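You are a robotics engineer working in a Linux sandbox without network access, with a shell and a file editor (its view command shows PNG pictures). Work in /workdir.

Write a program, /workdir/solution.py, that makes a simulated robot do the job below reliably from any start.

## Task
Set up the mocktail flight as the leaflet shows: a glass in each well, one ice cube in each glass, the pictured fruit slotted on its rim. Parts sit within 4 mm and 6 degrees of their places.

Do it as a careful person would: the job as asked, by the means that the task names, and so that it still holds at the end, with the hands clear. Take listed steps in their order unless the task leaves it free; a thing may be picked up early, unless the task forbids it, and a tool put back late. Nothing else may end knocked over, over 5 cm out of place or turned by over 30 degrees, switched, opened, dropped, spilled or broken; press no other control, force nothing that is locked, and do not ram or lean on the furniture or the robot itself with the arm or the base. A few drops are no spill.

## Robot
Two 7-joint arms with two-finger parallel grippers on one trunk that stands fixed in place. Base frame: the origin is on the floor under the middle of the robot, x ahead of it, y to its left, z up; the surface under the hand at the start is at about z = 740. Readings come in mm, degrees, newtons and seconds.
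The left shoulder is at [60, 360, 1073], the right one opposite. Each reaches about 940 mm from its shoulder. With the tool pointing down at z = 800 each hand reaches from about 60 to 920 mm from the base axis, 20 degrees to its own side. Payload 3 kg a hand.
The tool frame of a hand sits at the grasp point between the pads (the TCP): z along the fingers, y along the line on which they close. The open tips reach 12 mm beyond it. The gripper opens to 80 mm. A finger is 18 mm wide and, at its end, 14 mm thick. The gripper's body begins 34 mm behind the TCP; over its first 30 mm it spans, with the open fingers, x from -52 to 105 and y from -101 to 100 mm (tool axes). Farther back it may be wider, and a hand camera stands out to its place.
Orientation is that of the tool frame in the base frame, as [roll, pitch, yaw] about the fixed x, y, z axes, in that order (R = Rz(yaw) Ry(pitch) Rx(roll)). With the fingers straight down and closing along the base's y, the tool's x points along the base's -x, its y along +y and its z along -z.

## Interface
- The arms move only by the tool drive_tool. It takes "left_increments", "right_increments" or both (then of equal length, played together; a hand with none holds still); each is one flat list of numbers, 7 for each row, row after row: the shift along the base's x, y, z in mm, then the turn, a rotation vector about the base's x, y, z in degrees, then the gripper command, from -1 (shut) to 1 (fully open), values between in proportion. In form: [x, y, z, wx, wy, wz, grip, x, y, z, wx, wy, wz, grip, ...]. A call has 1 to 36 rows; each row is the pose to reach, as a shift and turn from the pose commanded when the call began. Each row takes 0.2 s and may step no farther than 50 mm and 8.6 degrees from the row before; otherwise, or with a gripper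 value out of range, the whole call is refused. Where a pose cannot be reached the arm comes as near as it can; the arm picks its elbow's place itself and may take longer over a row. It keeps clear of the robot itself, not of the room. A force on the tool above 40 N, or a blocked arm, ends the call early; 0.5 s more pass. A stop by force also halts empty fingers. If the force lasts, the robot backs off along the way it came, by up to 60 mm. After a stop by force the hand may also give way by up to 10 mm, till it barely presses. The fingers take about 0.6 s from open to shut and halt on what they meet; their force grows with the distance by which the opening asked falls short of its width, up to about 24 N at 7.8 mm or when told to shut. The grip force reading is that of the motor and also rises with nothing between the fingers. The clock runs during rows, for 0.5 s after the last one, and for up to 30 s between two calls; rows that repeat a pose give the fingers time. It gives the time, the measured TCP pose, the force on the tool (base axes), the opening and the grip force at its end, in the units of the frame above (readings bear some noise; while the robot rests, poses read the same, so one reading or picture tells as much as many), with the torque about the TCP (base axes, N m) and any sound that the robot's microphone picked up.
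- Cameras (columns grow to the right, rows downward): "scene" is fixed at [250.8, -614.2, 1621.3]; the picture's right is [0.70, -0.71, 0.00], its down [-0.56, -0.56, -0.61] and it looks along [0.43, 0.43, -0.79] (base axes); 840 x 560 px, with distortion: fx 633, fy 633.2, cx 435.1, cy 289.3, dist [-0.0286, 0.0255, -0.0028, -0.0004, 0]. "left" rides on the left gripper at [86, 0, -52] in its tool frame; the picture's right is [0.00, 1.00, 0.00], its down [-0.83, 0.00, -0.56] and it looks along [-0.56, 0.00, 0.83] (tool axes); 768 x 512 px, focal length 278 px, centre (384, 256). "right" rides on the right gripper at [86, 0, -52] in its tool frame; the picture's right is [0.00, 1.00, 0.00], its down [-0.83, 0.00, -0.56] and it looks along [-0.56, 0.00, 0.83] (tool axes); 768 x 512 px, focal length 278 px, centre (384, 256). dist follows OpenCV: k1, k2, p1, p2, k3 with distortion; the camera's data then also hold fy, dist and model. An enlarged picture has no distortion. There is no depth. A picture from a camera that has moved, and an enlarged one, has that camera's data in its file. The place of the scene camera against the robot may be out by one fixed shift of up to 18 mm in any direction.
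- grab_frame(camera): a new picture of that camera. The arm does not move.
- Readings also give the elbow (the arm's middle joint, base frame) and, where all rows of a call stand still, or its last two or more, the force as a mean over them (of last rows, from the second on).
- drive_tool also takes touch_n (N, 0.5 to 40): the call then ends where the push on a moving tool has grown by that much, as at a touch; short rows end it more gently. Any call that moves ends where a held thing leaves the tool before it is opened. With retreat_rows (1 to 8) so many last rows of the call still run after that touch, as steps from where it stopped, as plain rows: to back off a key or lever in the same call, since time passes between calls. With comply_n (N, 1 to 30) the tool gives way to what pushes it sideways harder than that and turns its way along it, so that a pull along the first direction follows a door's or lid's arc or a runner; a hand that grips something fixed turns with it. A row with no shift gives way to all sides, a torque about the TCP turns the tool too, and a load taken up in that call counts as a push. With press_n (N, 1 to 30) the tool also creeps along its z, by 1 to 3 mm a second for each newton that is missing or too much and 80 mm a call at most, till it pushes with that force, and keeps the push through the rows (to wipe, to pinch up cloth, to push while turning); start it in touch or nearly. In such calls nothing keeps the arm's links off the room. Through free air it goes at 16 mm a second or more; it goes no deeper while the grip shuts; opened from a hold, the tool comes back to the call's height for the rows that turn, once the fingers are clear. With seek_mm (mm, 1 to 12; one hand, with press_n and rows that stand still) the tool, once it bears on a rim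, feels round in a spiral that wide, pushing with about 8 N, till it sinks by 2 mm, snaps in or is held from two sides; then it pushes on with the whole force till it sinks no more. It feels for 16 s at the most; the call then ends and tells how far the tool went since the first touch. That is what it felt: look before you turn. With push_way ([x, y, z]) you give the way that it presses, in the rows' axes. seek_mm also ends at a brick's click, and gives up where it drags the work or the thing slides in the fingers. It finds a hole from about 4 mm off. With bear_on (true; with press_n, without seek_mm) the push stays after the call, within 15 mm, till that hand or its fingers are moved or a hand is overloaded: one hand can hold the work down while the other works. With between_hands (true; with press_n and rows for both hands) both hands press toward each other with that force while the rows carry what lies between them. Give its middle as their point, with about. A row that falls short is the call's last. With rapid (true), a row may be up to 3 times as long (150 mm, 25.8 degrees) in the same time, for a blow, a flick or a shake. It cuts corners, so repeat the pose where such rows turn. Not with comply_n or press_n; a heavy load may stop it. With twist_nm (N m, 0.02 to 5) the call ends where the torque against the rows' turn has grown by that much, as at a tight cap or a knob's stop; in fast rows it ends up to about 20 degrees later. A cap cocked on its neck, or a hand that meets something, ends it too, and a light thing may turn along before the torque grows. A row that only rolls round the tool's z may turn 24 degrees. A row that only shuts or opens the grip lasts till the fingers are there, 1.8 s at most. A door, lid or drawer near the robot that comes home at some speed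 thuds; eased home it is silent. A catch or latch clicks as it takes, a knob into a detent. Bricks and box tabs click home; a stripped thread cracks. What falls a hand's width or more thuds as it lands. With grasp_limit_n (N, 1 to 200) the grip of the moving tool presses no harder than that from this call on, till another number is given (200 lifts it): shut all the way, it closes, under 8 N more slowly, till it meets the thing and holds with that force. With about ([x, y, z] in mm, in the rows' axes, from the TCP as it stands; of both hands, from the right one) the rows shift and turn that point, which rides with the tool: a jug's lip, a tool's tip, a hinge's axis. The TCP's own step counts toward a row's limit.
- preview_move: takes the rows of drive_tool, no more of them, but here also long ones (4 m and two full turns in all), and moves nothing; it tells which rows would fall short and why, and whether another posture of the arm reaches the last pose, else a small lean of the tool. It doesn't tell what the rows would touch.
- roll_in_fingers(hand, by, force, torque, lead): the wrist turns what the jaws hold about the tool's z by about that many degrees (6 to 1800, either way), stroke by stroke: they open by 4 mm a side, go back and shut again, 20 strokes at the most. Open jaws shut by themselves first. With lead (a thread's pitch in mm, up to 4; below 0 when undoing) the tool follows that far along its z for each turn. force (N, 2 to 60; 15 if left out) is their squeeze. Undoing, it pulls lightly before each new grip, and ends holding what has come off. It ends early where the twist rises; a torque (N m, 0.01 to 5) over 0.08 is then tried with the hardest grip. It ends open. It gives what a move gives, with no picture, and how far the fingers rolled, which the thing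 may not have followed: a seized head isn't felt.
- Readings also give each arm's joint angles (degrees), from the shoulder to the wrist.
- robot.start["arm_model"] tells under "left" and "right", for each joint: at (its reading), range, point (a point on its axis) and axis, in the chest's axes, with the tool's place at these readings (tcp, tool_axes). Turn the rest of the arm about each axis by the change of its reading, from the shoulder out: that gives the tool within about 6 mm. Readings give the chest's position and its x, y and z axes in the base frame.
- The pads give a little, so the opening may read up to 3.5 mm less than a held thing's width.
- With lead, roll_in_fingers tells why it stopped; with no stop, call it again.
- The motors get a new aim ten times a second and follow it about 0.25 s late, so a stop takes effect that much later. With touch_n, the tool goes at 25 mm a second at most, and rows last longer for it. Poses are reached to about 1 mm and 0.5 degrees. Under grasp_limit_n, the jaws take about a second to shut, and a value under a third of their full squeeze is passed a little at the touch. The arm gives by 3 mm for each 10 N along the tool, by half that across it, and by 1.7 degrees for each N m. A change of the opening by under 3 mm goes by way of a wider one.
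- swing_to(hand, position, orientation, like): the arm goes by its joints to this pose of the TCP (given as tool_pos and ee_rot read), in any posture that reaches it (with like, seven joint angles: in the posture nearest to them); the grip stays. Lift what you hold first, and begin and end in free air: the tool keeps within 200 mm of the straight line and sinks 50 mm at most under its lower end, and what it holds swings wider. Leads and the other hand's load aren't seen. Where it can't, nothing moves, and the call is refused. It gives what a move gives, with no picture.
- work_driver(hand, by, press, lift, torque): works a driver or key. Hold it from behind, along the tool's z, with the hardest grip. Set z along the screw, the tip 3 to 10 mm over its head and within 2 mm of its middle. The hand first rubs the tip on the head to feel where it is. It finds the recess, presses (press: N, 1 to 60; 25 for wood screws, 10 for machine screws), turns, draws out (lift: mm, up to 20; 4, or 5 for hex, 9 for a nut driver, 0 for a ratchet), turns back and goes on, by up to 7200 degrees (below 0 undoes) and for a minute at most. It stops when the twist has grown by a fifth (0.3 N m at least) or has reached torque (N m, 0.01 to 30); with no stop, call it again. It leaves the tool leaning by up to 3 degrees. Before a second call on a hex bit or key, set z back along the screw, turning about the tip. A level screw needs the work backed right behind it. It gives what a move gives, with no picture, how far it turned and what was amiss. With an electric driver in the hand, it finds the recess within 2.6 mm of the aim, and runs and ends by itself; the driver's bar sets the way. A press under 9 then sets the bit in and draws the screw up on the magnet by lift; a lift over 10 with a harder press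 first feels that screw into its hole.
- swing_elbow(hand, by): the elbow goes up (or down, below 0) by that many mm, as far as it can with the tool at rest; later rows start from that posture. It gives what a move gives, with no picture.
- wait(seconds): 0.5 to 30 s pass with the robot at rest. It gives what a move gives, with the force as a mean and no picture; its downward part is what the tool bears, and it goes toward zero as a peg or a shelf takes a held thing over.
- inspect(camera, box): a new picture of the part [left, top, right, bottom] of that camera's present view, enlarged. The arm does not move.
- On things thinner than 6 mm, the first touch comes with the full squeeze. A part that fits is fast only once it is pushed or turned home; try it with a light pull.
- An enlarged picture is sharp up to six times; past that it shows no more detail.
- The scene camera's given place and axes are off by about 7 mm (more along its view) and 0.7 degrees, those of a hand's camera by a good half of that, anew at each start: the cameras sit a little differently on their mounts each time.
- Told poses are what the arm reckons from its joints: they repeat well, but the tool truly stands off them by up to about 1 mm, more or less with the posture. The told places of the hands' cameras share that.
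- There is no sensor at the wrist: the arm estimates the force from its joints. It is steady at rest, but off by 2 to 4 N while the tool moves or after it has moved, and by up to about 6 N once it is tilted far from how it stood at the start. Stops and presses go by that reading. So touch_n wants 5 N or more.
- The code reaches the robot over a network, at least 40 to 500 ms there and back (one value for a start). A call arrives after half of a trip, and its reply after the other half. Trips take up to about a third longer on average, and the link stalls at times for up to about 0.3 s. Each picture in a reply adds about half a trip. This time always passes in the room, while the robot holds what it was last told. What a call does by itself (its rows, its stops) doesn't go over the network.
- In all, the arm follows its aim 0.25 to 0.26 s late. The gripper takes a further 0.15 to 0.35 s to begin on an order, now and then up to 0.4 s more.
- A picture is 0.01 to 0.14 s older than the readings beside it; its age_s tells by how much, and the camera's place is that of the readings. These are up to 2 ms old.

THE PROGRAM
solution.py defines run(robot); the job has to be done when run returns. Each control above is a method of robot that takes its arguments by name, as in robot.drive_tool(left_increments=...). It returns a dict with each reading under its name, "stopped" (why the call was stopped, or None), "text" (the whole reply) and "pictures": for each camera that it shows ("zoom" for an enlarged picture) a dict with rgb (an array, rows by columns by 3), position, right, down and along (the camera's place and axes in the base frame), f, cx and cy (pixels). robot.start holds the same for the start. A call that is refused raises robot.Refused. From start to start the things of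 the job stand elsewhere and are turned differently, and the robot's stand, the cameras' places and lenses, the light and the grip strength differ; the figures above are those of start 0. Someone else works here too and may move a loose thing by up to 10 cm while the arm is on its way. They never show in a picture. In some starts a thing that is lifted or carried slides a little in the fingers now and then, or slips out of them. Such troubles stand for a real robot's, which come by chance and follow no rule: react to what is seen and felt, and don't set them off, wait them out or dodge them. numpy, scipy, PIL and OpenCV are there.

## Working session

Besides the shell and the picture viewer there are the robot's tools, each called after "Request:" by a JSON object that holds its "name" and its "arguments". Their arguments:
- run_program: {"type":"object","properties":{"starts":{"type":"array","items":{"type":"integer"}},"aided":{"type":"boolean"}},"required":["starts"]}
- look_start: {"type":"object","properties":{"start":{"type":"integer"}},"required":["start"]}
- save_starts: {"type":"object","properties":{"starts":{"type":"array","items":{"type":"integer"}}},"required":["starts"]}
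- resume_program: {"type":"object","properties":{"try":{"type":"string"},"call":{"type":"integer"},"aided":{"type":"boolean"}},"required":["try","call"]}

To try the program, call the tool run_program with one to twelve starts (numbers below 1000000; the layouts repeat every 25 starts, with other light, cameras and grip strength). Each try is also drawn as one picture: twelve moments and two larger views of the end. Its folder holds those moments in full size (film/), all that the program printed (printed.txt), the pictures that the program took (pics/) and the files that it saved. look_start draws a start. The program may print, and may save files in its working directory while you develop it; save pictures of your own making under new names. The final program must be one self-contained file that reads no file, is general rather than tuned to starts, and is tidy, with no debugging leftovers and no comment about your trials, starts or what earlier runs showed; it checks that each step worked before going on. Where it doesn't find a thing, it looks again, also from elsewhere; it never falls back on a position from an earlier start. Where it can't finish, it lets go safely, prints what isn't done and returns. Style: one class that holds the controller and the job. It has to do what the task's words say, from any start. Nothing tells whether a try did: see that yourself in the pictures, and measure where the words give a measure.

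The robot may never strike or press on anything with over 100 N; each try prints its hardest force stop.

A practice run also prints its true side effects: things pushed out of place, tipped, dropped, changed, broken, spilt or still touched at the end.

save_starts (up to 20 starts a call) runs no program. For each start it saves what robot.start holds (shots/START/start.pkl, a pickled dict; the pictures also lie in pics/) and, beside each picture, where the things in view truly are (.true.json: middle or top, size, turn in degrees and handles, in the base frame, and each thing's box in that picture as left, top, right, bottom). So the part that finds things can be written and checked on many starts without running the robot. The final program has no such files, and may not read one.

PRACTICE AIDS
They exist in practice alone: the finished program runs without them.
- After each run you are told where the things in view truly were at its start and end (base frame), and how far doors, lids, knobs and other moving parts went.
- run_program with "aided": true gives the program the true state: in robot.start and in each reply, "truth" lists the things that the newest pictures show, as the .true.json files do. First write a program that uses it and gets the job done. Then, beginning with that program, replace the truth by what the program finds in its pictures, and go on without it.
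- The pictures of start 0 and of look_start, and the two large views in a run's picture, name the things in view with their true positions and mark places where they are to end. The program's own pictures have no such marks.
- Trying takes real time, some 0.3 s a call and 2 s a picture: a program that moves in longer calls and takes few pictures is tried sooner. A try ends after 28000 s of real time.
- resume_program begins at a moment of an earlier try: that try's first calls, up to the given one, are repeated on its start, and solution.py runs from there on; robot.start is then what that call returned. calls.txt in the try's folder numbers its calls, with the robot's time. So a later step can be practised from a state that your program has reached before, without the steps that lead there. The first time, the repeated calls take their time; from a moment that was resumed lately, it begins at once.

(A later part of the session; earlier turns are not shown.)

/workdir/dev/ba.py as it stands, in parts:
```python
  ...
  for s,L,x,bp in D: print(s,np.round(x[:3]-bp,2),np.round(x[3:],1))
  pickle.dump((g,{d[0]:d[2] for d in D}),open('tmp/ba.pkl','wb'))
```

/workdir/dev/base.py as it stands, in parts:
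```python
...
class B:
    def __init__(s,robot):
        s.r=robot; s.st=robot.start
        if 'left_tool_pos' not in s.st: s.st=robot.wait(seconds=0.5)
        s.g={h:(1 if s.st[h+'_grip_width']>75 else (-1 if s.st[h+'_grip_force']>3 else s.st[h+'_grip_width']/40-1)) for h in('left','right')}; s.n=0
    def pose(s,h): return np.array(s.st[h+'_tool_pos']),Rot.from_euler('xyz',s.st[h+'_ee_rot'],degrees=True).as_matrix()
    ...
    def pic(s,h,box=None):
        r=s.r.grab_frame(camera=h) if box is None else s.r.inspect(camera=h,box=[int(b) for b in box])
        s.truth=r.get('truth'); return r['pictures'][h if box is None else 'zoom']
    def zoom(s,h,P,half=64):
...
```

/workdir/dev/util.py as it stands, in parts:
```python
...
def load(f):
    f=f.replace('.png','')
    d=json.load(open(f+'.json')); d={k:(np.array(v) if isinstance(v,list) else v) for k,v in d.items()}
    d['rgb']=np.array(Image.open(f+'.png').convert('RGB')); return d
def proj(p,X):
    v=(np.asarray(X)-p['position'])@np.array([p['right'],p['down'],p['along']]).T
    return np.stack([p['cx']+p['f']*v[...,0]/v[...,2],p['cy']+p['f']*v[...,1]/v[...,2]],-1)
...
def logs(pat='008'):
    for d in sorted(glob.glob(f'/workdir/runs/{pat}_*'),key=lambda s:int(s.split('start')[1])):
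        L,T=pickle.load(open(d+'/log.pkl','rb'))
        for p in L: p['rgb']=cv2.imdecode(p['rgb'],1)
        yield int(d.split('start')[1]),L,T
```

View /workdir/tmp/a.png

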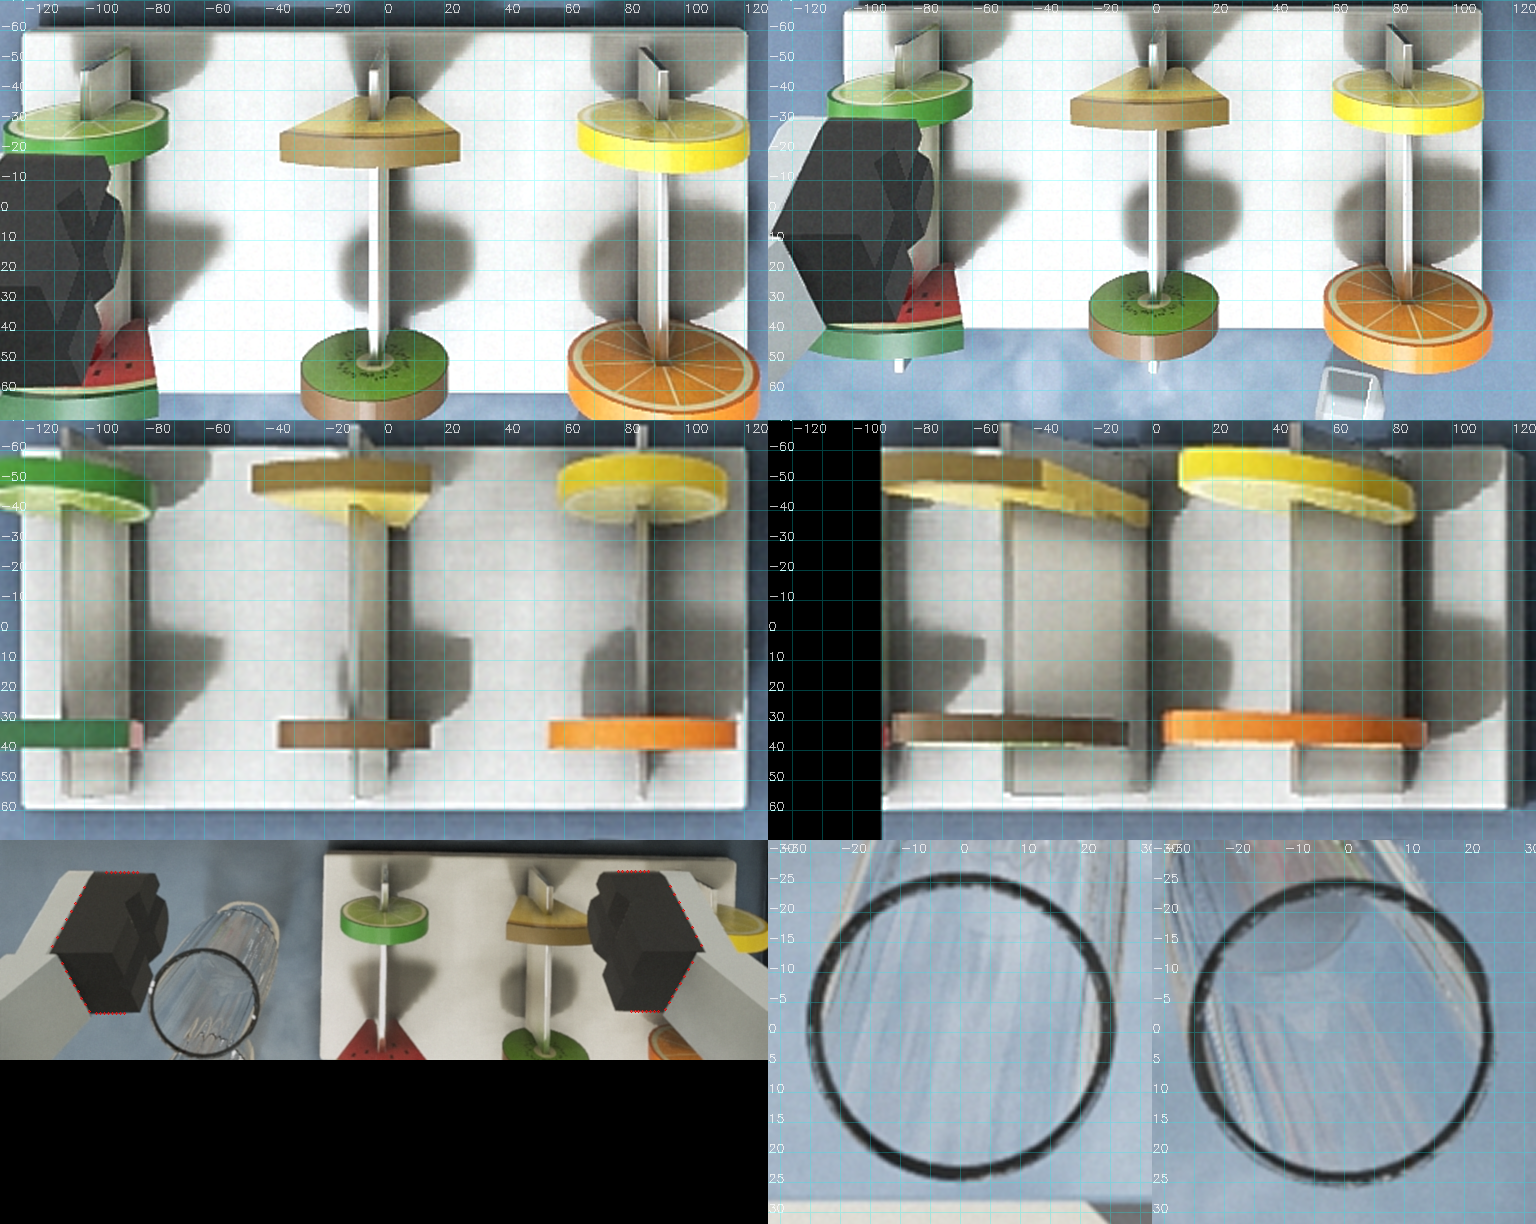

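View /workdir/tmp/b.png

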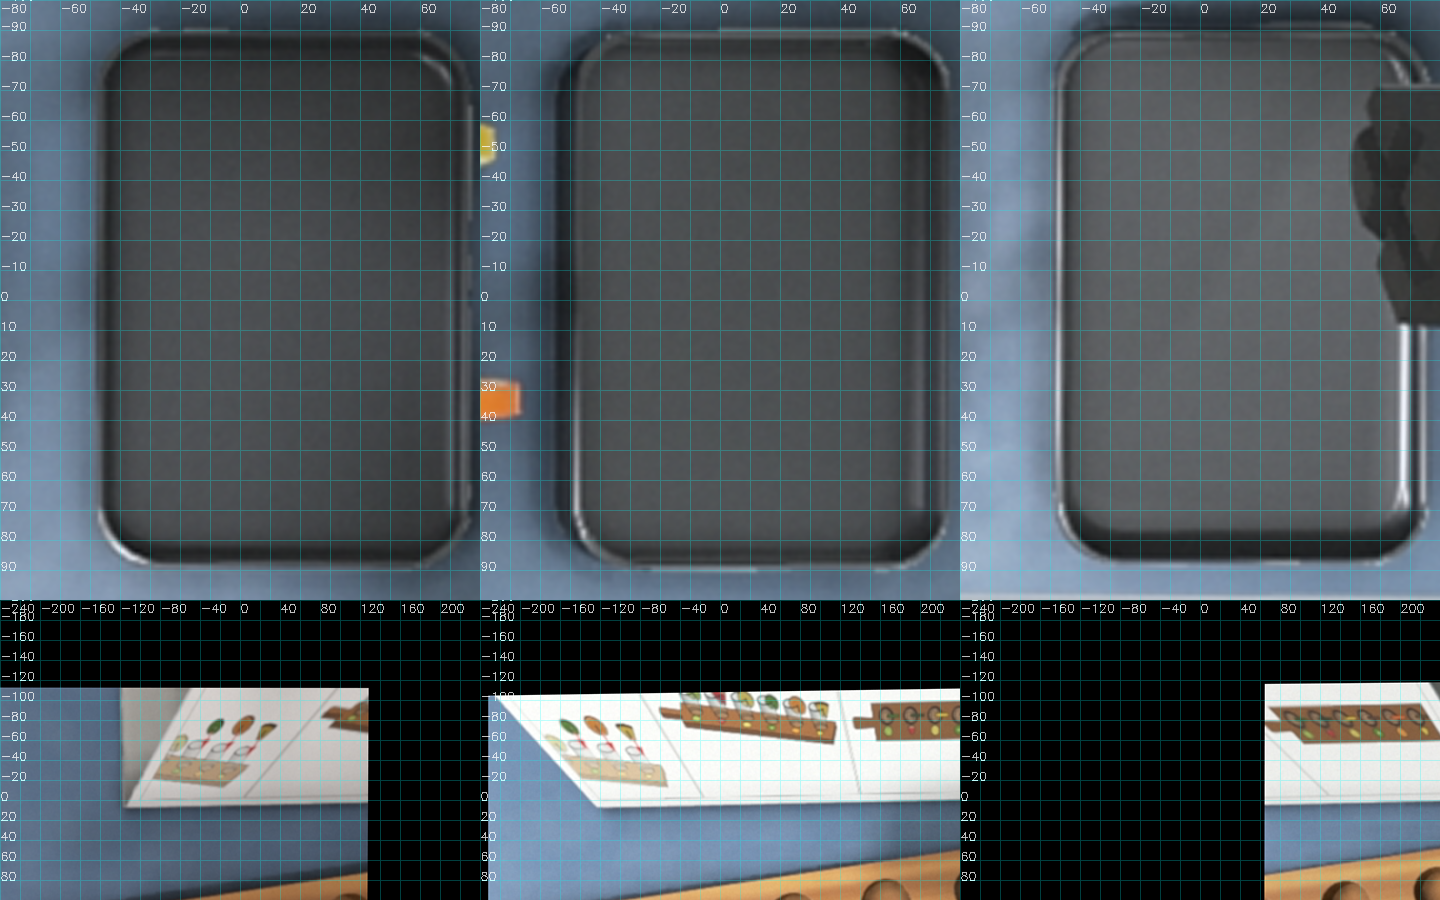

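```bash
cd /workdir; cat > dev/p0_head.py <<'E'
"""Sets up the mocktail flight: glasses into the wells, an ice cube into each, fruit onto the rims.

Lengths are in mm and angles in degrees, in the base frame. The hands work leaning
forward with their cameras on top, which lets them reach the wells and see straight down.
"""
from itertools import product
from types import SimpleNamespace as Record

import cv2
import numpy as np
from scipy.ndimage import gaussian_filter1d, maximum_filter
from scipy.optimize import least_squares
from scipy.spatial.transform import Rotation

UP = np.array([0.0, 0.0, 1.0])
SIDE = {"right": -1, "left": 1}

# The arms.
SHOULDER = np.array([60.0, 360.0, 1073.0])
UPPER_ARM, FOREARM, FOREARM_KINK = 326.6, 392.8, 12.1
HAND_LENGTH, WRIST_OFFSET = 207.0, 88.0
CAMERA = np.array([86.0, 0.0, -52.0])
LOOK_TILT = 34

# The table and what stands on it. The board's x runs away from its handle, the rack's along its fins.
TABLE = 740.0
MAP_X, MAP_Y, MAP_CELL = (440, 1120), (-860, 860), 2.0
BOARD_HALF, BOARD_TOP = (270.0, 58.0), TABLE + 20
WELL_PITCH, WELL_Y, WELL_RADIUS, WELL_FLOOR, PICTURE_Y = 88.0, 19.0, 23.1, TABLE + 12, -27.0
RACK_HALF, RACK_TOP, FIN_TOP, FIN_YS, FIN_HALF = (60.0, 120.0), TABLE + 8, TABLE + 48, (85, 0, -85), 55.0
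TRAY_HALF, TRAY_FLOOR, TRAY_TOP = (90.0, 62.0), TABLE + 4, TABLE + 14

# The parts. A glass's origin is the middle of its rim, a cube's its middle, and a
# fruit's the end of its slot, with x square to its faces and the slot opening downward.
GLASS_HEIGHT, GLASS_RADIUS, GLASS_DEPTH, RIM_RADII = 75.0, 25.5, 64.0, (22.8, 25.0)
CUBE_HALF = np.array([11.0, 11.0, 10.0])
FRUIT_HALF_THICKNESS, FRUIT_SEAT = 4.0, 23.4
FRUITS = {  # in the order of their pictures, from the board's handle on
    "lime": Record(radius=23.0, wedge=False, peel=(70, 145, 60), flesh=(150, 190, 80)),
    "watermelon": Record(radius=25.5, wedge=True, peel=(60, 115, 72), flesh=(210, 70, 75)),
    "lemon": Record(radius=25.0, wedge=False, peel=(215, 195, 55), flesh=(215, 200, 100)),
    "kiwi": Record(radius=22.0, wedge=False, peel=(130, 98, 70), flesh=(105, 175, 45)),
    "orange": Record(radius=28.0, wedge=False, peel=(230, 125, 45), flesh=(230, 150, 45)),
    "pineapple": Record(radius=25.5, wedge=True, peel=(145, 118, 68), flesh=(215, 180, 70)),
}
FRUIT_STEPS = (("lime", "watermelon", "lemon"), ("kiwi", "orange", "pineapple"))

# How the colour changes from outside a curve to inside it.
ANY, LIGHTER, DARKER, WARMER = (0, 0, 0), (0.58, 0.58, 0.58), (-0.58, -0.58, -0.58), (0.7, 0, -0.7)


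def turn(vector):
    return Rotation.from_rotvec(vector, degrees=True).as_matrix()


def turn_vector(matrix):
    return Rotation.from_matrix(matrix).as_rotvec(degrees=True)


def yawed(angle):
    return turn(UP * angle)


def yaw_of(rot):
    """Heading of a frame, from its y axis, which stays level when the frame leans forward."""
    return np.degrees(np.arctan2(-rot[0, 1], rot[1, 1]))


def lean_of(rot):
    return np.degrees(np.arccos(np.clip(rot[2, 2], -1, 1)))


def wrap(angle, period):
    return (angle + period / 2) % period - period / 2


def tool_rot(heading, tilt):
    """Fingers down, leaning toward the heading by tilt, closing on a level line."""
    return yawed(heading) @ turn([0, -tilt, 0]) @ turn([180, 0, 0])


def at_height(point, z):
    return np.array([point[0], point[1], z], float)


def apart(a, b):
    return float(np.hypot(a[0] - b[0], a[1] - b[1]))


def unit(vectors):
    return vectors / (np.linalg.norm(vectors, axis=-1, keepdims=True) + 1e-9)


def lattice(*axes):
    return np.array(list(product(*axes)), float)


def thing_at(kind, pos, yaw=0.0):
    return Record(kind=kind, pos=np.array(pos, float), rot=yawed(yaw), quality=0.0)


def to_world(frame, points):
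    return np.asarray(points, float) @ frame.rot.T + frame.pos


def to_local(frame, points):
    return (np.asarray(points, float) - frame.pos) @ frame.rot


def circle(centre, radius, count=32):
    angles = np.arange(count) * 2 * np.pi / count
    return np.array(centre, float) + radius * np.stack([np.cos(angles), np.sin(angles), 0 * angles], 1)


def curve(corners, tint, spacing=2.5, closed=True):
    """Rows of point, tangent and tint along a polyline that has its inside to the left, as seen."""
    corners = np.asarray(corners, float)
    ends = np.roll(corners, -1, 0) if closed else corners[1:]
    rows = []
    for a, b in zip(corners, ends):
        count = max(1, round(np.linalg.norm(b - a) / spacing))
        rows += [[*(a + (b - a) * (k + 0.5) / count), *unit(b - a), *tint] for k in range(count)]
    return np.array(rows)


def sample(image, pixels):
    pixels = np.asarray(pixels, np.float32)
    return cv2.remap(image, pixels[..., 0], pixels[..., 1], cv2.INTER_LINEAR, borderMode=cv2.BORDER_REPLICATE)


E
cat > dev/p2_see.py <<'E'
    # ---------------------------------------------------------------- pictures

    def make_view(self, hand, picture, width):
        """A picture with its corrected camera and a mask of what the own hand leaves free."""
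        told = np.array([picture["right"], picture["down"], picture["along"]], float)
        view = Record(rgb=np.asarray(picture["rgb"], np.float32), eye=np.array(picture["position"], float),
                      axes=told, f=picture["f"], centre=np.array([picture["cx"], picture["cy"]]) - 0.5)
        mount = self.mount[hand]
        rot = turn(turn_vector(told.T @ mount.rot.T))
        view.hand, view.width, view.tool = hand, width, Record(pos=view.eye - rot @ mount.pos, rot=rot)
        view.picture = picture
        view = self.corrected(view, self.camera_fix[hand])
        view.free = np.pad(np.ones(np.subtract(view.rgb.shape[:2], 8), np.uint8), 4)
        palm_row = self.project(view, to_world(view.tool, [[20, 0, -34], [24, 0, -60]]))[:, 1].min()
        view.free[max(0, int(palm_row) - 4):] = 0
        for block in self.finger_blocks(width):
            view = self.without(view, to_world(view.tool, block))
        return view

    @staticmethod
    def corrected(view, fix):
        return Record(**{**vars(view), "eye": view.eye + fix[:3] @ view.axes, "axes": turn(fix[3:]) @ view.axes})

    def without(self, view, corners):
        """The view with the hull of these corners masked out."""
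        hull = cv2.convexHull(np.round(self.project(view, corners)).astype(np.int32))
        free = cv2.polylines(cv2.fillConvexPoly(view.free.copy(), hull, 0), [hull], True, 0, 7)
        return Record(**{**vars(view), "free": free})

    def look(self, hand, at=None, zoom=2.0):
        """A new view from the hand's camera, enlarged round a point if one is given."""
        width = self.state[hand + "_grip_width"]
        if at is None:
            return self.make_view(hand, self.robot.grab_frame(camera=hand)["pictures"][hand], width)
        mount = self.mount[hand]
        ray = to_local(mount, to_local(self.tool(hand), at))
        half = mount.size / 2 / zoom
        middle = np.clip(mount.size / 2 + mount.f * ray[:2] / ray[2], half, mount.size - half)
        box = [int(v) for v in (*(middle - half), *(middle + half))]
        return self.make_view(hand, self.robot.inspect(camera=hand, box=box)["pictures"]["zoom"], width)

    @staticmethod
    def project(view, points):
        rays = (points - view.eye) @ view.axes.T
        return view.centre + view.f * rays[..., :2] / np.maximum(rays[..., 2:], 1.0)

    def shown(self, view, points):
        return sample(view.free, self.project(view, points)[None])[0] > 0

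    def colour_at(self, view, points):
        return np.median(sample(view.rgb, self.project(view, points)[None])[0], axis=0)

    @staticmethod
    def plane(xs, ys, z, cell):
        x, y = np.meshgrid(np.arange(*xs, cell), np.arange(*ys, cell), indexing="ij")
        return np.stack([x, y, np.full(x.shape, z)], -1)

    def mosaic(self, views, z):
        """The level plane z in colour, each cell from the view most nearly above it."""
        cells = self.plane(MAP_X, MAP_Y, z, MAP_CELL)
        image, nearest = np.zeros(cells.shape, np.float32), np.full(cells.shape[:2], np.inf)
        for view in views:
            pixels = self.project(view, cells)
            distance = np.linalg.norm((cells - view.eye)[..., :2], axis=-1)
            better = (sample(view.free, pixels) > 0) & (distance < nearest)
            image[better] = sample(cv2.GaussianBlur(view.rgb, (0, 0), 1.0), pixels)[better]
            nearest[better] = distance[better]
        return cells, image

    @staticmethod
    def warmth(rgb):
        return np.log((rgb[..., 0] + 5) / (rgb[..., 2] + 5))

    # ---------------------------------------------------------------- shapes

    @staticmethod
    def finger_blocks(width):
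        blocks = []
        for side in (-1, 1):
            pad = lattice((-9, 9), (-0.5, 15), (-6, 12))
            shank = np.vstack([lattice((-10, 10), (7, 16), (-6,)), lattice((-11, 11), (14, 28), (-28, -36))])
            blocks += [(block + [0, width / 2, 0]) * [1, side, 1] for block in (pad, shank)]
        return blocks

    @staticmethod
    def fruit_profile(kind):
        """The convex outline of a fruit in its middle plane."""
        fruit = FRUITS[kind]
        if fruit.wedge:
            across = np.linspace(-fruit.radius, fruit.radius, 11)
            top = [(0, y, 18 - 6 * (y / fruit.radius) ** 2) for y in across]
            return np.array([(0, -8.5, -30), *top, (0, 8.5, -30)])
        angles = np.radians(np.linspace(-168, 168, 29))
        return np.stack([0 * angles, fruit.radius * np.sin(angles), fruit.radius * np.cos(angles) - 3], 1)

    def corners(self, kind):
        """Points whose hull is the part."""
        if kind == "glass":
            return np.vstack([circle([0, 0, 0], GLASS_RADIUS + 0.5), circle([0, 0, -GLASS_HEIGHT], 24)])
        if kind == "cube":
            signs = lattice((-1, 1), (-1, 1), (-1, 1))
            return np.vstack([signs * (CUBE_HALF - 1.5 * (1 - axis)) for axis in np.eye(3)])
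        return np.vstack([self.fruit_profile(kind) + [side * FRUIT_HALF_THICKNESS, 0, 0] for side in (-1, 1)])

    @staticmethod
    def silhouette(corners, eye):
        along = unit(corners.mean(0) - eye)
        right = unit(np.cross(along, [0.31, 0.83, 0.17]))
        rays = (corners - eye) @ np.array([right, np.cross(along, right), along]).T
        flat = (1000 * rays[:, :2] / rays[:, 2:]).astype(np.float32)
        return corners[cv2.convexHull(flat, clockwise=True, returnPoints=False)[:, 0]]

    @staticmethod
    def averted(rows, eye):
        """Those points of a top edge whose wall is turned away from the eye, so that the edge is sharp."""
        outward = np.cross(rows[:, 3:6], UP)
        return rows[((rows[:, :3] - eye) * outward).sum(1) > -5]

    def edges_of(self, kind, eye):
        """The edges that a thing shows to an eye, both in the thing's frame."""
        if kind == "glass":
            inner, outer = (circle([0, 0, 0], radius, 40) for radius in RIM_RADII)
            return np.vstack([curve(inner, LIGHTER, 4), curve(outer, DARKER, 4)])
        if kind == "cube":
            return curve(self.silhouette(self.corners(kind), eye), LIGHTER, 1.5)
        if kind == "board":
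            x, y = BOARD_HALF
            rows = [self.averted(curve([(-x, -y, 0), (x, -y, 0), (x, y, 0), (-x, y, 0)], WARMER, 9), eye)]
            for well in range(6):
                hole = circle([WELL_PITCH * (well - 2.5), WELL_Y, 0], WELL_RADIUS, 24)
                rows.append(self.averted(curve(hole[::-1], (0.8, 0.5, 0.2), 6), eye))
            round_pictures = ((0, 14.4, (0, 0.8, 0.6)), (2, 14.9, (0, 1, 0)),
                              (3, 14.5, (-0.6, 0.8, 0)), (4, 14.6, (0, 0.7, 0.7)))
            for well, radius, tint in round_pictures:
                rows.append(curve(circle([WELL_PITCH * (well - 2.5), PICTURE_Y, 0.7], radius, 24), tint, 6))
            return np.vstack(rows)
        if kind == "rack":
            x, y = RACK_HALF
            top = FIN_TOP - RACK_TOP
            rows = [self.averted(curve([(-x, -y, 0), (x, -y, 0), (x, y, 0), (-x, y, 0)], (0.9, 0.3, -0.2), 4), eye)]
            for fin, side in product(FIN_YS, (-1.5, 1.5)):
                ends = [(-FIN_HALF, fin + side, top), (FIN_HALF, fin + side, top)]
                rows.append(self.averted(curve(ends if side < 0 else ends[::-1], ANY, 6, closed=False), eye))
            return np.vstack(rows)
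        outline = curve(self.silhouette(self.corners(kind), eye), ANY, 2)
        rows = [outline[(abs(outline[:, 1]) > 5) | (outline[:, 2] > 0)]]
        if abs(eye[0]) > 0.2 * np.linalg.norm(eye):
            face = [np.sign(eye[0]) * FRUIT_HALF_THICKNESS, 0, 0]
            mouth = self.fruit_profile(kind)[0, 2]
            slot = [(0, -4.6, mouth), (0, -2.1, mouth + 6), (0, -2.1, 0),
                    (0, 2.1, 0), (0, 2.1, mouth + 6), (0, 4.6, mouth)]
            rows.append(curve(np.add(slot, face), ANY, 2, closed=False))
        return np.vstack(rows)

    @staticmethod
    def pad_edges():
        """The edges of the black pads of the fully open fingers, in the tool frame."""
        lines = (((8.8, 49.3, 7), (8.8, 49.3, -5)), ((7, 47.75, -6), (-7, 47.75, -6)),
                 ((-8.8, 47.5, -5.4), (-8.8, 42.5, -5.4)), ((6.5, 42.5, 11.5), (6.5, 48.5, 11.5)))
        return np.vstack([curve(np.multiply(ends, [1, side, 1])[::-side], DARKER, 1.2, closed=False)
                          for ends in lines for side in (-1, 1)])

    # ---------------------------------------------------------------- fitting shapes to pictures

    def trace(self, view, frame, rows):
        """Where edge rows fall in the picture, and the direction there toward their outside."""
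        pixels = self.project(view, to_world(frame, rows[:, :3]))
        along = unit(self.project(view, to_world(frame, rows[:, :3] + 0.3 * rows[:, 3:6])) - pixels)
        return pixels, np.stack([-along[:, 1], along[:, 0]], 1)

    @staticmethod
    def contrast(change, tints):
        return np.where(tints.any(-1), (change * tints).sum(-1), np.linalg.norm(change, axis=-1))

    def find_edges(self, view, frame, rows, reach):
        """For each edge row, the best edge in the picture within reach (mm) across it."""
        pixels, outward = self.trace(view, frame, rows)
        scale = view.f / np.median((to_world(frame, rows[:, :3]) - view.eye) @ view.axes[2])
        span = max(1.5, reach * scale)
        steps = np.arange(-np.ceil(span) - 2, np.ceil(span) + 2.1, 0.5)
        lines = pixels[:, None] + outward[:, None] * steps[:, None]
        along = outward[:, None, ::-1] * [1, -1]
        profiles = sum(sample(view.rgb, lines + k * along) for k in (-1.5, 0, 1.5)) / 3
        change = -10 * gaussian_filter1d(profiles, 2, axis=1, order=1)
        strength = self.contrast(change, rows[:, None, 6:])
        peaks = (strength >= np.roll(strength, 1, 1)) & (strength >= np.roll(strength, -1, 1))
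        merit = np.where(peaks & (abs(steps) <= span), strength * np.exp(-0.7 * (steps / span) ** 2), 0)
        best = np.clip(merit.argmax(1), 1, len(steps) - 2)
        before, top, after = (strength[np.arange(len(best)), best + k] for k in (-1, 0, 1))
        offset = steps[best] + 0.25 * np.clip((before - after) / (before - 2 * top + after - 1e-6), -1, 1)
        seen = sample(view.free, pixels[None])[0] > 0
        sharp = seen & (merit.max(1) > 0) & (top > 7)
        return Record(pixels=pixels + outward * offset[:, None], outward=outward, seen=seen, sharp=sharp,
                      close=sharp & (abs(offset) < max(1.1, 0.55 * scale)))

    def align(self, scene, start, spread, reach):
        """Parameters for which scene(parameters), a list of view, frame and edge rows, meets the pictures' edges."""
        found = [self.find_edges(*sight, reach) for sight in scene(start)]

        def misfit(parameters):
            gaps = [((self.project(view, to_world(frame, rows[:, :3])) - edges.pixels) * edges.outward).sum(1)[edges.sharp]
                    for (view, frame, rows), edges in zip(scene(parameters), found)]
            return np.concatenate([*gaps, parameters / spread])

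        return least_squares(misfit, start, loss="cauchy", f_scale=max(0.6, reach), max_nfev=12).x

    def search(self, view, frame, rows, shifts, blur):
        """Edge contrast of a shape for each of many shifts; blur is the edges' tolerated error in pixels."""
        outward = self.trace(view, frame, rows)[1] * 1.2 * blur
        pixels = self.project(view, to_world(frame, rows[:, :3]) + shifts[:, None])
        image = cv2.GaussianBlur(view.rgb, (0, 0), 0.6 * blur)
        merit = np.tanh(self.contrast(sample(image, pixels - outward) - sample(image, pixels + outward), rows[:, 6:]) / 45)
        seen = sample(view.free, pixels) > 0
        return (merit * seen).sum(1) / np.maximum(seen.sum(1), len(rows) / 3)

    def fit(self, view, thing, within=0.0, yaws=(0,), spread=(20, 20, 0.01, 0.01, 0.01, 20)):
        """The thing where the view shows it, with the share of its edges that were found as its quality.

        It is sought so far round and at these turns; spread tells how freely it may shift and turn from there.
        """
        if within:
            step = max(1.0, within / 14)
            shifts = lattice(*[np.arange(-within, within + 0.1, step)] * 2, (0,))
            blur = max(1.2, 0.7 * step * view.f / np.linalg.norm(thing.pos - view.eye))
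            trials = []
            for yaw in yaws:
                trial = Record(kind=thing.kind, pos=thing.pos, rot=yawed(yaw) @ thing.rot)
                merit = self.search(view, trial, self.edges_of(thing.kind, to_local(trial, view.eye)), shifts, blur)
                trial.pos, trial.merit = thing.pos + shifts[merit.argmax()], merit.max()
                trials.append(trial)
            thing = max(trials, key=lambda trial: trial.merit)

        def posed(change):
            return Record(kind=thing.kind, pos=thing.pos + change[:3], rot=turn(change[3:]) @ thing.rot)

        change = np.zeros(6)
        for reach in (2.2, 1.4, 0.8):
            rows = self.edges_of(thing.kind, to_local(posed(change), view.eye))
            change = self.align(lambda c: [(view, posed(c), rows)], change, np.array(spread, float), reach)
        result = posed(change)
        edges = self.find_edges(view, result, rows, 0.8)
        result.seen = edges.seen.mean()
        result.quality = edges.close.sum() / max(edges.seen.sum(), 20)
        return result

    # ---------------------------------------------------------------- finding things

    def find_rectangle(self, cells, likeness, half, kind):
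        """The rectangle of this size that is most like on the inside and least on the outside of each side."""
        size = int(np.hypot(*likeness.shape))
        a, b = (int(round(h / MAP_CELL)) for h in half)
        best = None
        for yaw in np.arange(0, 180, 1.5):
            warp = cv2.getRotationMatrix2D((likeness.shape[1] / 2, likeness.shape[0] / 2), -yaw, 1)
            warp[:, 2] += (size - np.array(likeness.shape[::-1])) / 2
            turned = cv2.warpAffine(likeness.astype(np.float32), warp, (size, size))
            sides = []
            for axis, reach, band in ((0, a, cv2.blur(turned, (2 * b - 9, 3))), (1, b, cv2.blur(turned, (3, 2 * a - 9)))):
                step = np.roll(band, 2, axis) - np.roll(band, -2, axis)
                sides += [np.roll(step, -reach, axis), -np.roll(step, reach, axis)]
            merit = (sum(sides) + np.minimum(sides[0], sides[1]) + np.minimum(sides[2], sides[3])) / 6
            _, top, _, spot = cv2.minMaxLoc(merit)
            if best is None or top > best.quality:
                column, row = cv2.invertAffineTransform(warp) @ [*spot, 1]
                best = thing_at(kind, cells[0, 0] + MAP_CELL * np.array([row, column, 0]), wrap(yaw, 180))
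                best.quality = top
        return best

    def calibrate_on_pads(self, view):
        """A first correction of a hand's camera, from where it sees its own finger pads."""
        shifts = lattice(np.arange(-13, 13.1), np.arange(-13, 13.1), np.arange(-21, 21.1, 1.5))
        merit = self.search(view, view.tool, self.pad_edges(), -shifts @ view.axes, 3.0)
        self.camera_fix[view.hand] = self.camera_fix[view.hand] + [*shifts[merit.argmax()], 0, 0, 0]

    def calibrate_on_board(self, views, pad_views):
        """Corrects both cameras and the board's pose together, from the pads and the board's edges."""
        first = {hand: 3 + 6 * k for k, hand in enumerate(SIDE)}
        sights = [(view, self.edges_of("board", to_local(self.board, view.eye))) for view in views]
        pads = self.pad_edges()

        def board(p):
            return thing_at("board", self.board.pos + [p[0], p[1], 0], yaw_of(self.board.rot) + p[2])

        def scene(p):
            def fixed(view):
                return self.corrected(view, p[first[view.hand]:][:6])
            return ([(fixed(view), board(p), rows) for view, rows in sights]
                    + [(fixed(view), view.tool, pads) for view in pad_views])

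        p = np.zeros(15)
        for reach in (5, 3, 2, 1, 0.7):
            p = self.align(scene, p, np.array([20, 20, 5] + [5, 5, 5, 0.5, 0.5, 0.5] * 2), reach)
        self.board = board(p)
        for hand in SIDE:
            self.camera_fix[hand] = self.camera_fix[hand] + p[first[hand]:][:6]

    def best_fit(self, views, thing, **options):
        """The fit in the better of the two views that show the thing most fully and squarely."""
        def merit(view):
            rows = self.edges_of(thing.kind, to_local(thing, view.eye))
            return self.shown(view, to_world(thing, rows[:, :3])).mean() - apart(view.eye, thing.pos) / 1500
        fits = [self.fit(view, thing, **options) for view in sorted(views, key=merit)[-2:]]
        return max(fits, key=lambda fit: fit.quality + 0.3 * fit.seen)

    def find_board(self, views):
        cells, image = self.mosaic(views, BOARD_TOP)
        rough = self.find_rectangle(cells, np.clip((self.warmth(image) - 0.2) / 0.3, 0, 1), BOARD_HALF, "board")
        ways = [thing_at("board", rough.pos, yaw_of(rough.rot) + half_turn) for half_turn in (0, 180)]
        board = max((self.best_fit(views, way, within=6, yaws=(-1, 0, 1)) for way in ways), key=lambda b: b.quality)
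        return board if rough.quality > 0.25 and board.quality > 0.35 else None

    def find_furnishings(self, views):
        """Notes the table's outline, the rack, the tray and the leaflet."""
        cells, image = self.mosaic(views, RACK_TOP)
        warmth, light = self.warmth(image), image.mean(-1)
        inner = (abs(cells[..., 0] - 780) < 200) & (abs(cells[..., 1]) < 450) & (light > 0)
        cloth = np.percentile(warmth[inner], 30)
        blue = cv2.morphologyEx((warmth < cloth + 0.14).astype(np.uint8), cv2.MORPH_OPEN, np.ones((7, 7)))
        outline = max(cv2.findContours(blue, cv2.RETR_EXTERNAL, cv2.CHAIN_APPROX_SIMPLE)[0], key=cv2.contourArea)
        outline = cv2.convexHull(outline)
        self.table = cells[outline[:, 0, 1], outline[:, 0, 0], :2].astype(np.float32)
        on_table = cv2.erode(cv2.fillConvexPoly(np.zeros_like(blue), outline, 1), np.ones((7, 7))) > 0
        beside_board = (abs(to_local(self.board, cells)[..., :2]) > np.add(BOARD_HALF, 6)).any(-1)
        bare = np.clip((warmth - cloth - 0.08) / 0.2, 0, 1) * on_table * beside_board
        shade = np.log((image[..., 0] + 5) / np.median(image[..., 0][blue > 0]))

        rough = self.find_rectangle(cells, bare * np.clip(shade / 0.3 + 0.3, 0, 1), RACK_HALF, "rack")
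        self.rack = self.best_fit(views, rough, within=6, yaws=(-2, -1, 0, 1, 2)) if rough.quality > 0.25 else None

        dark = np.log(np.median(image[..., 2][blue > 0]) / (image[..., 2] + 5))
        tray = self.find_rectangle(cells, np.clip(dark / 0.6, 0, 1) * (warmth < 0.25) * on_table, TRAY_HALF, "tray")
        self.tray = tray if tray.quality > 0.12 else None

        behind = cells[..., 0] > self.board.pos[0] + 40
        paper = cv2.morphologyEx(((bare > 0.6) & (shade > 0.35) & behind).astype(np.uint8), cv2.MORPH_OPEN, np.ones((5, 5)))
        count, labels, stats, _ = cv2.connectedComponentsWithStats(cv2.dilate(paper, np.ones((3, 3))))
        self.leaflet = None
        if count > 1 and stats[1:, cv2.CC_STAT_WIDTH].max() > 60:
            sheet = labels == 1 + stats[1:, cv2.CC_STAT_AREA].argmax()
            columns = np.flatnonzero(sheet.any(0))
            front = cells[sheet[:, columns].argmax(0), columns]
            middle = front[len(front) // 4:-(len(front) // 4)]
            line = np.polyfit(middle[:, 1], middle[:, 0], 1)
            foot = front[abs(np.polyval(line, front[:, 1]) - front[:, 0]) < 12]
            if len(foot) > 40:
                self.leaflet = thing_at("leaflet", foot.mean(0), -np.degrees(np.arctan(line[0])))
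                self.leaflet.half_width = apart(foot[0], foot[-1]) / 2 + 4

    def spots(self, view, z, channel, radii, merit_of, least):
        """Places on the plane z where the picture, read at these radii all round, has the sought look."""
        reach = 1.2 * (view.eye[2] - z)
        cells = self.plane(view.eye[0] + np.array([-0.7, 0.8]) * reach, view.eye[1] + np.array([-1, 1]) * reach, z, 1.0)
        pixels = self.project(view, cells)
        image = np.log(sample(cv2.GaussianBlur(channel, (0, 0), 0.6), pixels) + 12)
        image[sample(view.free, pixels) == 0] = np.nan
        merit = np.zeros(image.shape)
        for direction in circle([0, 0, 0], 1, 24)[:, :2]:
            rings = [np.roll(image, tuple(-np.round(direction * radius).astype(int)), (0, 1)) for radius in radii]
            merit += np.nan_to_num(np.clip(merit_of(*rings), -0.3, 1)) / 24
        return cells[(merit > least) & (merit == maximum_filter(merit, 21))]

    @staticmethod
    def distinct(things, gap):
        kept = []
        for thing in sorted(things, key=lambda t: -t.quality):
            if all(apart(thing.pos, other.pos) > gap for other in kept):
                kept.append(thing)
        return kept

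    def on_table(self, point, margin):
        return cv2.pointPolygonTest(self.table, (float(point[0]), float(point[1])), True) > margin

    def ground(self, point):
        """Height of the surface on which a thing at this place lies."""
        for base, half, z in ((self.board, BOARD_HALF, BOARD_TOP), (self.rack, RACK_HALF, RACK_TOP),
                              (self.tray, TRAY_HALF, TRAY_FLOOR)):
            if base and (abs(to_local(base, point)[:2]) < half).all():
                return z
        return TABLE

    def find_glasses(self, views):
        """The glasses that stand beside the board, by their dark rims."""
        rough = [thing_at("glass", spot) for view in views
                 for spot in self.spots(view, TABLE + GLASS_HEIGHT, view.rgb.mean(-1), (20.5, 24, 27.5),
                                        lambda inside, rim, outside: (np.minimum(inside, outside) - rim) / 0.2, 0.4)]
        fits = [self.best_fit(views, glass, within=4) for glass in self.distinct(rough, 5)
                if self.on_table(glass.pos, 0) and self.ground(glass.pos) != BOARD_TOP]
        return self.distinct([glass for glass in fits if glass.quality > 0.6], 45)

    def is_icy(self, view, cube):
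        colour = self.colour_at(view, to_world(cube, lattice((-6, 0, 6), (-6, 0, 6), (8,))))
        return colour.min() > 0.68 * colour.max() and colour.min() > 60

    def find_cubes(self, views):
        """The cubes that lie in the open, as small white patches."""
        rough = [thing_at("cube", at_height(spot, self.ground(spot) + CUBE_HALF[2])) for view in views
                 for spot in self.spots(view, TABLE + 13, cv2.GaussianBlur(view.rgb.min(-1), (0, 0), 1.5), (0, 7, 21),
                                        lambda middle, inside, outside: (np.minimum(middle, inside) - outside) / 0.7, 0.33)
                 if self.on_table(spot, -10) and self.is_icy(view, thing_at("cube", spot - 3 * UP))]
        fits = [self.best_fit(views, cube, within=7, yaws=range(-45, 45, 10)) for cube in self.distinct(rough, 7)]
        return self.distinct([cube for cube in fits if cube.quality > 0.7], 20)

    def peel_of(self, view, fruit):
        """Which fruit has a peel of the colour that this one shows on its top."""
        def hue(colour):
            colour = np.array(colour, float)
            return unit(colour - 0.8 * colour.min())
        top = self.fruit_profile(fruit.kind)
        seen = hue(self.colour_at(view, to_world(fruit, top[(abs(top[:, 1]) < 17) & (top[:, 2] > 0)])))
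        return min(FRUITS, key=lambda kind: np.linalg.norm(seen - hue(FRUITS[kind].peel)))

E
cat > dev/tp.py <<'E'
import sys,time; sys.path.insert(0,'dev')
from util import logs,pickle,save
src=open('dev/p0_head.py').read()+'class F:\n'+open('dev/p2_see.py').read()
exec(src)
g,XS=pickle.load(open('tmp/ba.pkl','rb'))
np.set_printoptions(suppress=True,precision=1,linewidth=200)
for s,L,T in logs():
    if len(sys.argv)>1 and str(s) not in sys.argv[1:]: continue
    t0=time.process_time()
    f=F(); f.camera_fix={h:np.zeros(6) for h in SIDE}; f.mount={}
    for p in L:
        if p['tag']=='D':
            o,R=p['pose']; f.mount[p['hand']]=Record(pos=R.T@(p['position']-o),rot=R.T@np.array([p['right'],p['down'],p['along']]).T)
    mk=lambda tags:[f.make_view(p['hand'],p,80) for p in L if p['tag'] in tags]
    for v in mk('F'): f.calibrate_on_pads(v)
    f.board=f.find_board(mk('ABCD')); q=f.board.quality
    f.calibrate_on_board(mk('ABCD'),mk('F')); V=mk('ABCD')
    print(s,'q%.2f'%q,'cal',np.r_[f.board.pos[:2],yaw_of(f.board.rot),f.camera_fix['left'],f.camera_fix['right']]-XS[s])
    f.find_furnishings(V)
    k=[t for t in T if 'kiwi' in t['name']][0]
    print('  rack',to_world(f.rack,[-36,0,37])-k['centre'],'%.1f q%.2f'%(yaw_of(f.rack.rot)-90-k['yaw'],f.rack.quality),'tray',f.tray and (f.tray.pos,round(yaw_of(f.tray.rot)),round(f.tray.quality,2)),'leaf',f.leaflet and (f.leaflet.pos,round(yaw_of(f.leaflet.rot)),round(f.leaflet.half_width)))
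    for name,found in (('glass',f.find_glasses(V)),('cube',f.find_cubes(V))):
        out=[]
        for x in found:
            t=min([t for t in T if name in t['name']],key=lambda t:apart(t['centre'],x.pos)); d=apart(t['centre'],x.pos)
            out.append(('%.1f'%d+('/%.0f/%.0f'%(wrap(yaw_of(x.rot)-t['yaw'],90),x.pos[2]-t['centre'][2]) if name=='cube' else '') if d<15 else str(x.pos[:2].astype(int)))+' q%.2f'%x.quality)
        print('  ',name,len(found),', '.join(out))
    out=[]
    for kind,(x,y) in zip(FRUITS,((36,85),(-36,85),(36,-85),(-36,0),(-36,-85),(36,0))):
        t=thing_at(kind,to_world(f.rack,[x,y,40]),yaw_of(f.rack.rot)); r=f.best_fit(V,t,within=4)
        v=min(V,key=lambda v:apart(v.eye,t.pos)); top=f.fruit_profile(kind)
        out.append('%s %.1f q%.2f %s'%(f.peel_of(v,r)==kind,apart(r.pos,t.pos),r.quality,f.colour_at(v,to_world(r,top[(abs(top[:,1])<17)&(top[:,2]>0)])).astype(int)))
    print('  ',', '.join(out).replace('True ',''),'t%.0f'%(time.process_time()-t0))
E
python3 dev/tp.py
```

```text
2 q0.37 cal [ 14.6   4.9 179.7   4.2  -7.1 -18.4  -0.9  -0.3   0.7  -6.2 -11.8 -19.1   0.4   1.2  -0.1]
  rack [2.8 8.4 0. ] 0.6 q0.50 tray (array([ 660., -344.,  748.]), 0, 0.45) leaf (array([927.2, 125. , 748. ]), 0, 201)
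   glass 1 11.1 q0.62
   cube 8 9.8/-2/0 q1.00, [ 588 -380] q1.00, [ 626 -441] q1.00, [ 702 -520] q1.00, [ 881 -426] q1.00, [ 571 -206] q0.82, [662   0] q0.73, [621 149] q0.72
   6.5 q0.73 [ 85 152  55], 3.0 q0.65 [ 99 137  93], False 1.6 q0.77 [216 204 192], 5.7 q0.81 [158 118  87], False 2.1 q0.77 [250 171  72], False 4.2 q0.77 [209 197 182] t34
3 q0.69 cal [  0.9  -2.6   0.    2.9  -0.2   0.4  -0.    0.    0.    1.5 -13.4  22.1   0.2  -0.8   0.5]
  rack [12.9 -4.1  0. ] 0.4 q0.50 tray (array([ 728.8, -343.1,  748. ]), 4, 0.4) leaf (array([1022.9,    8. ,  748. ]), -7, 215)
   glass 6 2.7 q0.97, 4.4 q0.93, 3.4 q0.93, 3.4 q0.91, 3.6 q0.89, [631 541] q0.88
   cube 5 3.3/-0/-0 q1.00, [ 675 -200] q0.76, 4.1/2/-0 q0.74, [ 696 -200] q0.72, [641 391] q0.71
   False 5.1 q0.50 [170 177 179], 5.7 q0.96 [ 74 123  87], False 4.7 q0.66 [57 66 74], 6.0 q0.91 [156 124  96], 3.5 q0.87 [234 145  47], 5.5 q0.68 [179 159 120] t31
4 q0.95 cal [-4.  -2.1 -0.   2.2  3.5  0.3 -0.  -0.  -0.   2.4  3.8  0.2 -0.   0.  -0. ]
  rack [-4.2 -2.5  0. ] -0.5 q0.88 tray (array([ 666.2, -412.6,  748. ]), -3, 0.44) leaf (array([972.6,  59. , 748. ]), 0, 215)
   glass 6 5.4 q1.00, 4.8 q0.96, 3.8 q0.96, 4.6 q0.96, 5.1 q0.95, [579 252] q0.90
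   cube 10 3.7/1/-0 q1.00, 4.3/-2/-0 q1.00, [ 607 -403] q1.00, 3.6/1/-0 q1.00, 4.4/-1/-0 q1.00, 5.5/1/-0 q1.00, [ 607 -288] q0.71, [637 -74] q0.71, [709 -73] q0.71, [ 655 -218] q0.71
   0.2 q0.97 [ 80 139  49], False 0.3 q0.88 [ 78 115  71], 0.1 q0.98 [223 173  36], 0.4 q0.88 [148 108  74], 0.0 q0.91 [254 145  45], 0.3 q0.95 [99 75 41] t24Traceback (most recent call last):
  File "/workdir/dev/tp.py", line 16, in <module>
    f.board=f.find_board(mk('ABCD')); q=f.board.quality
                                        ^^^^^^^^^^^^^^^
AttributeError: 'NoneType' object has no attribute 'quality'
```

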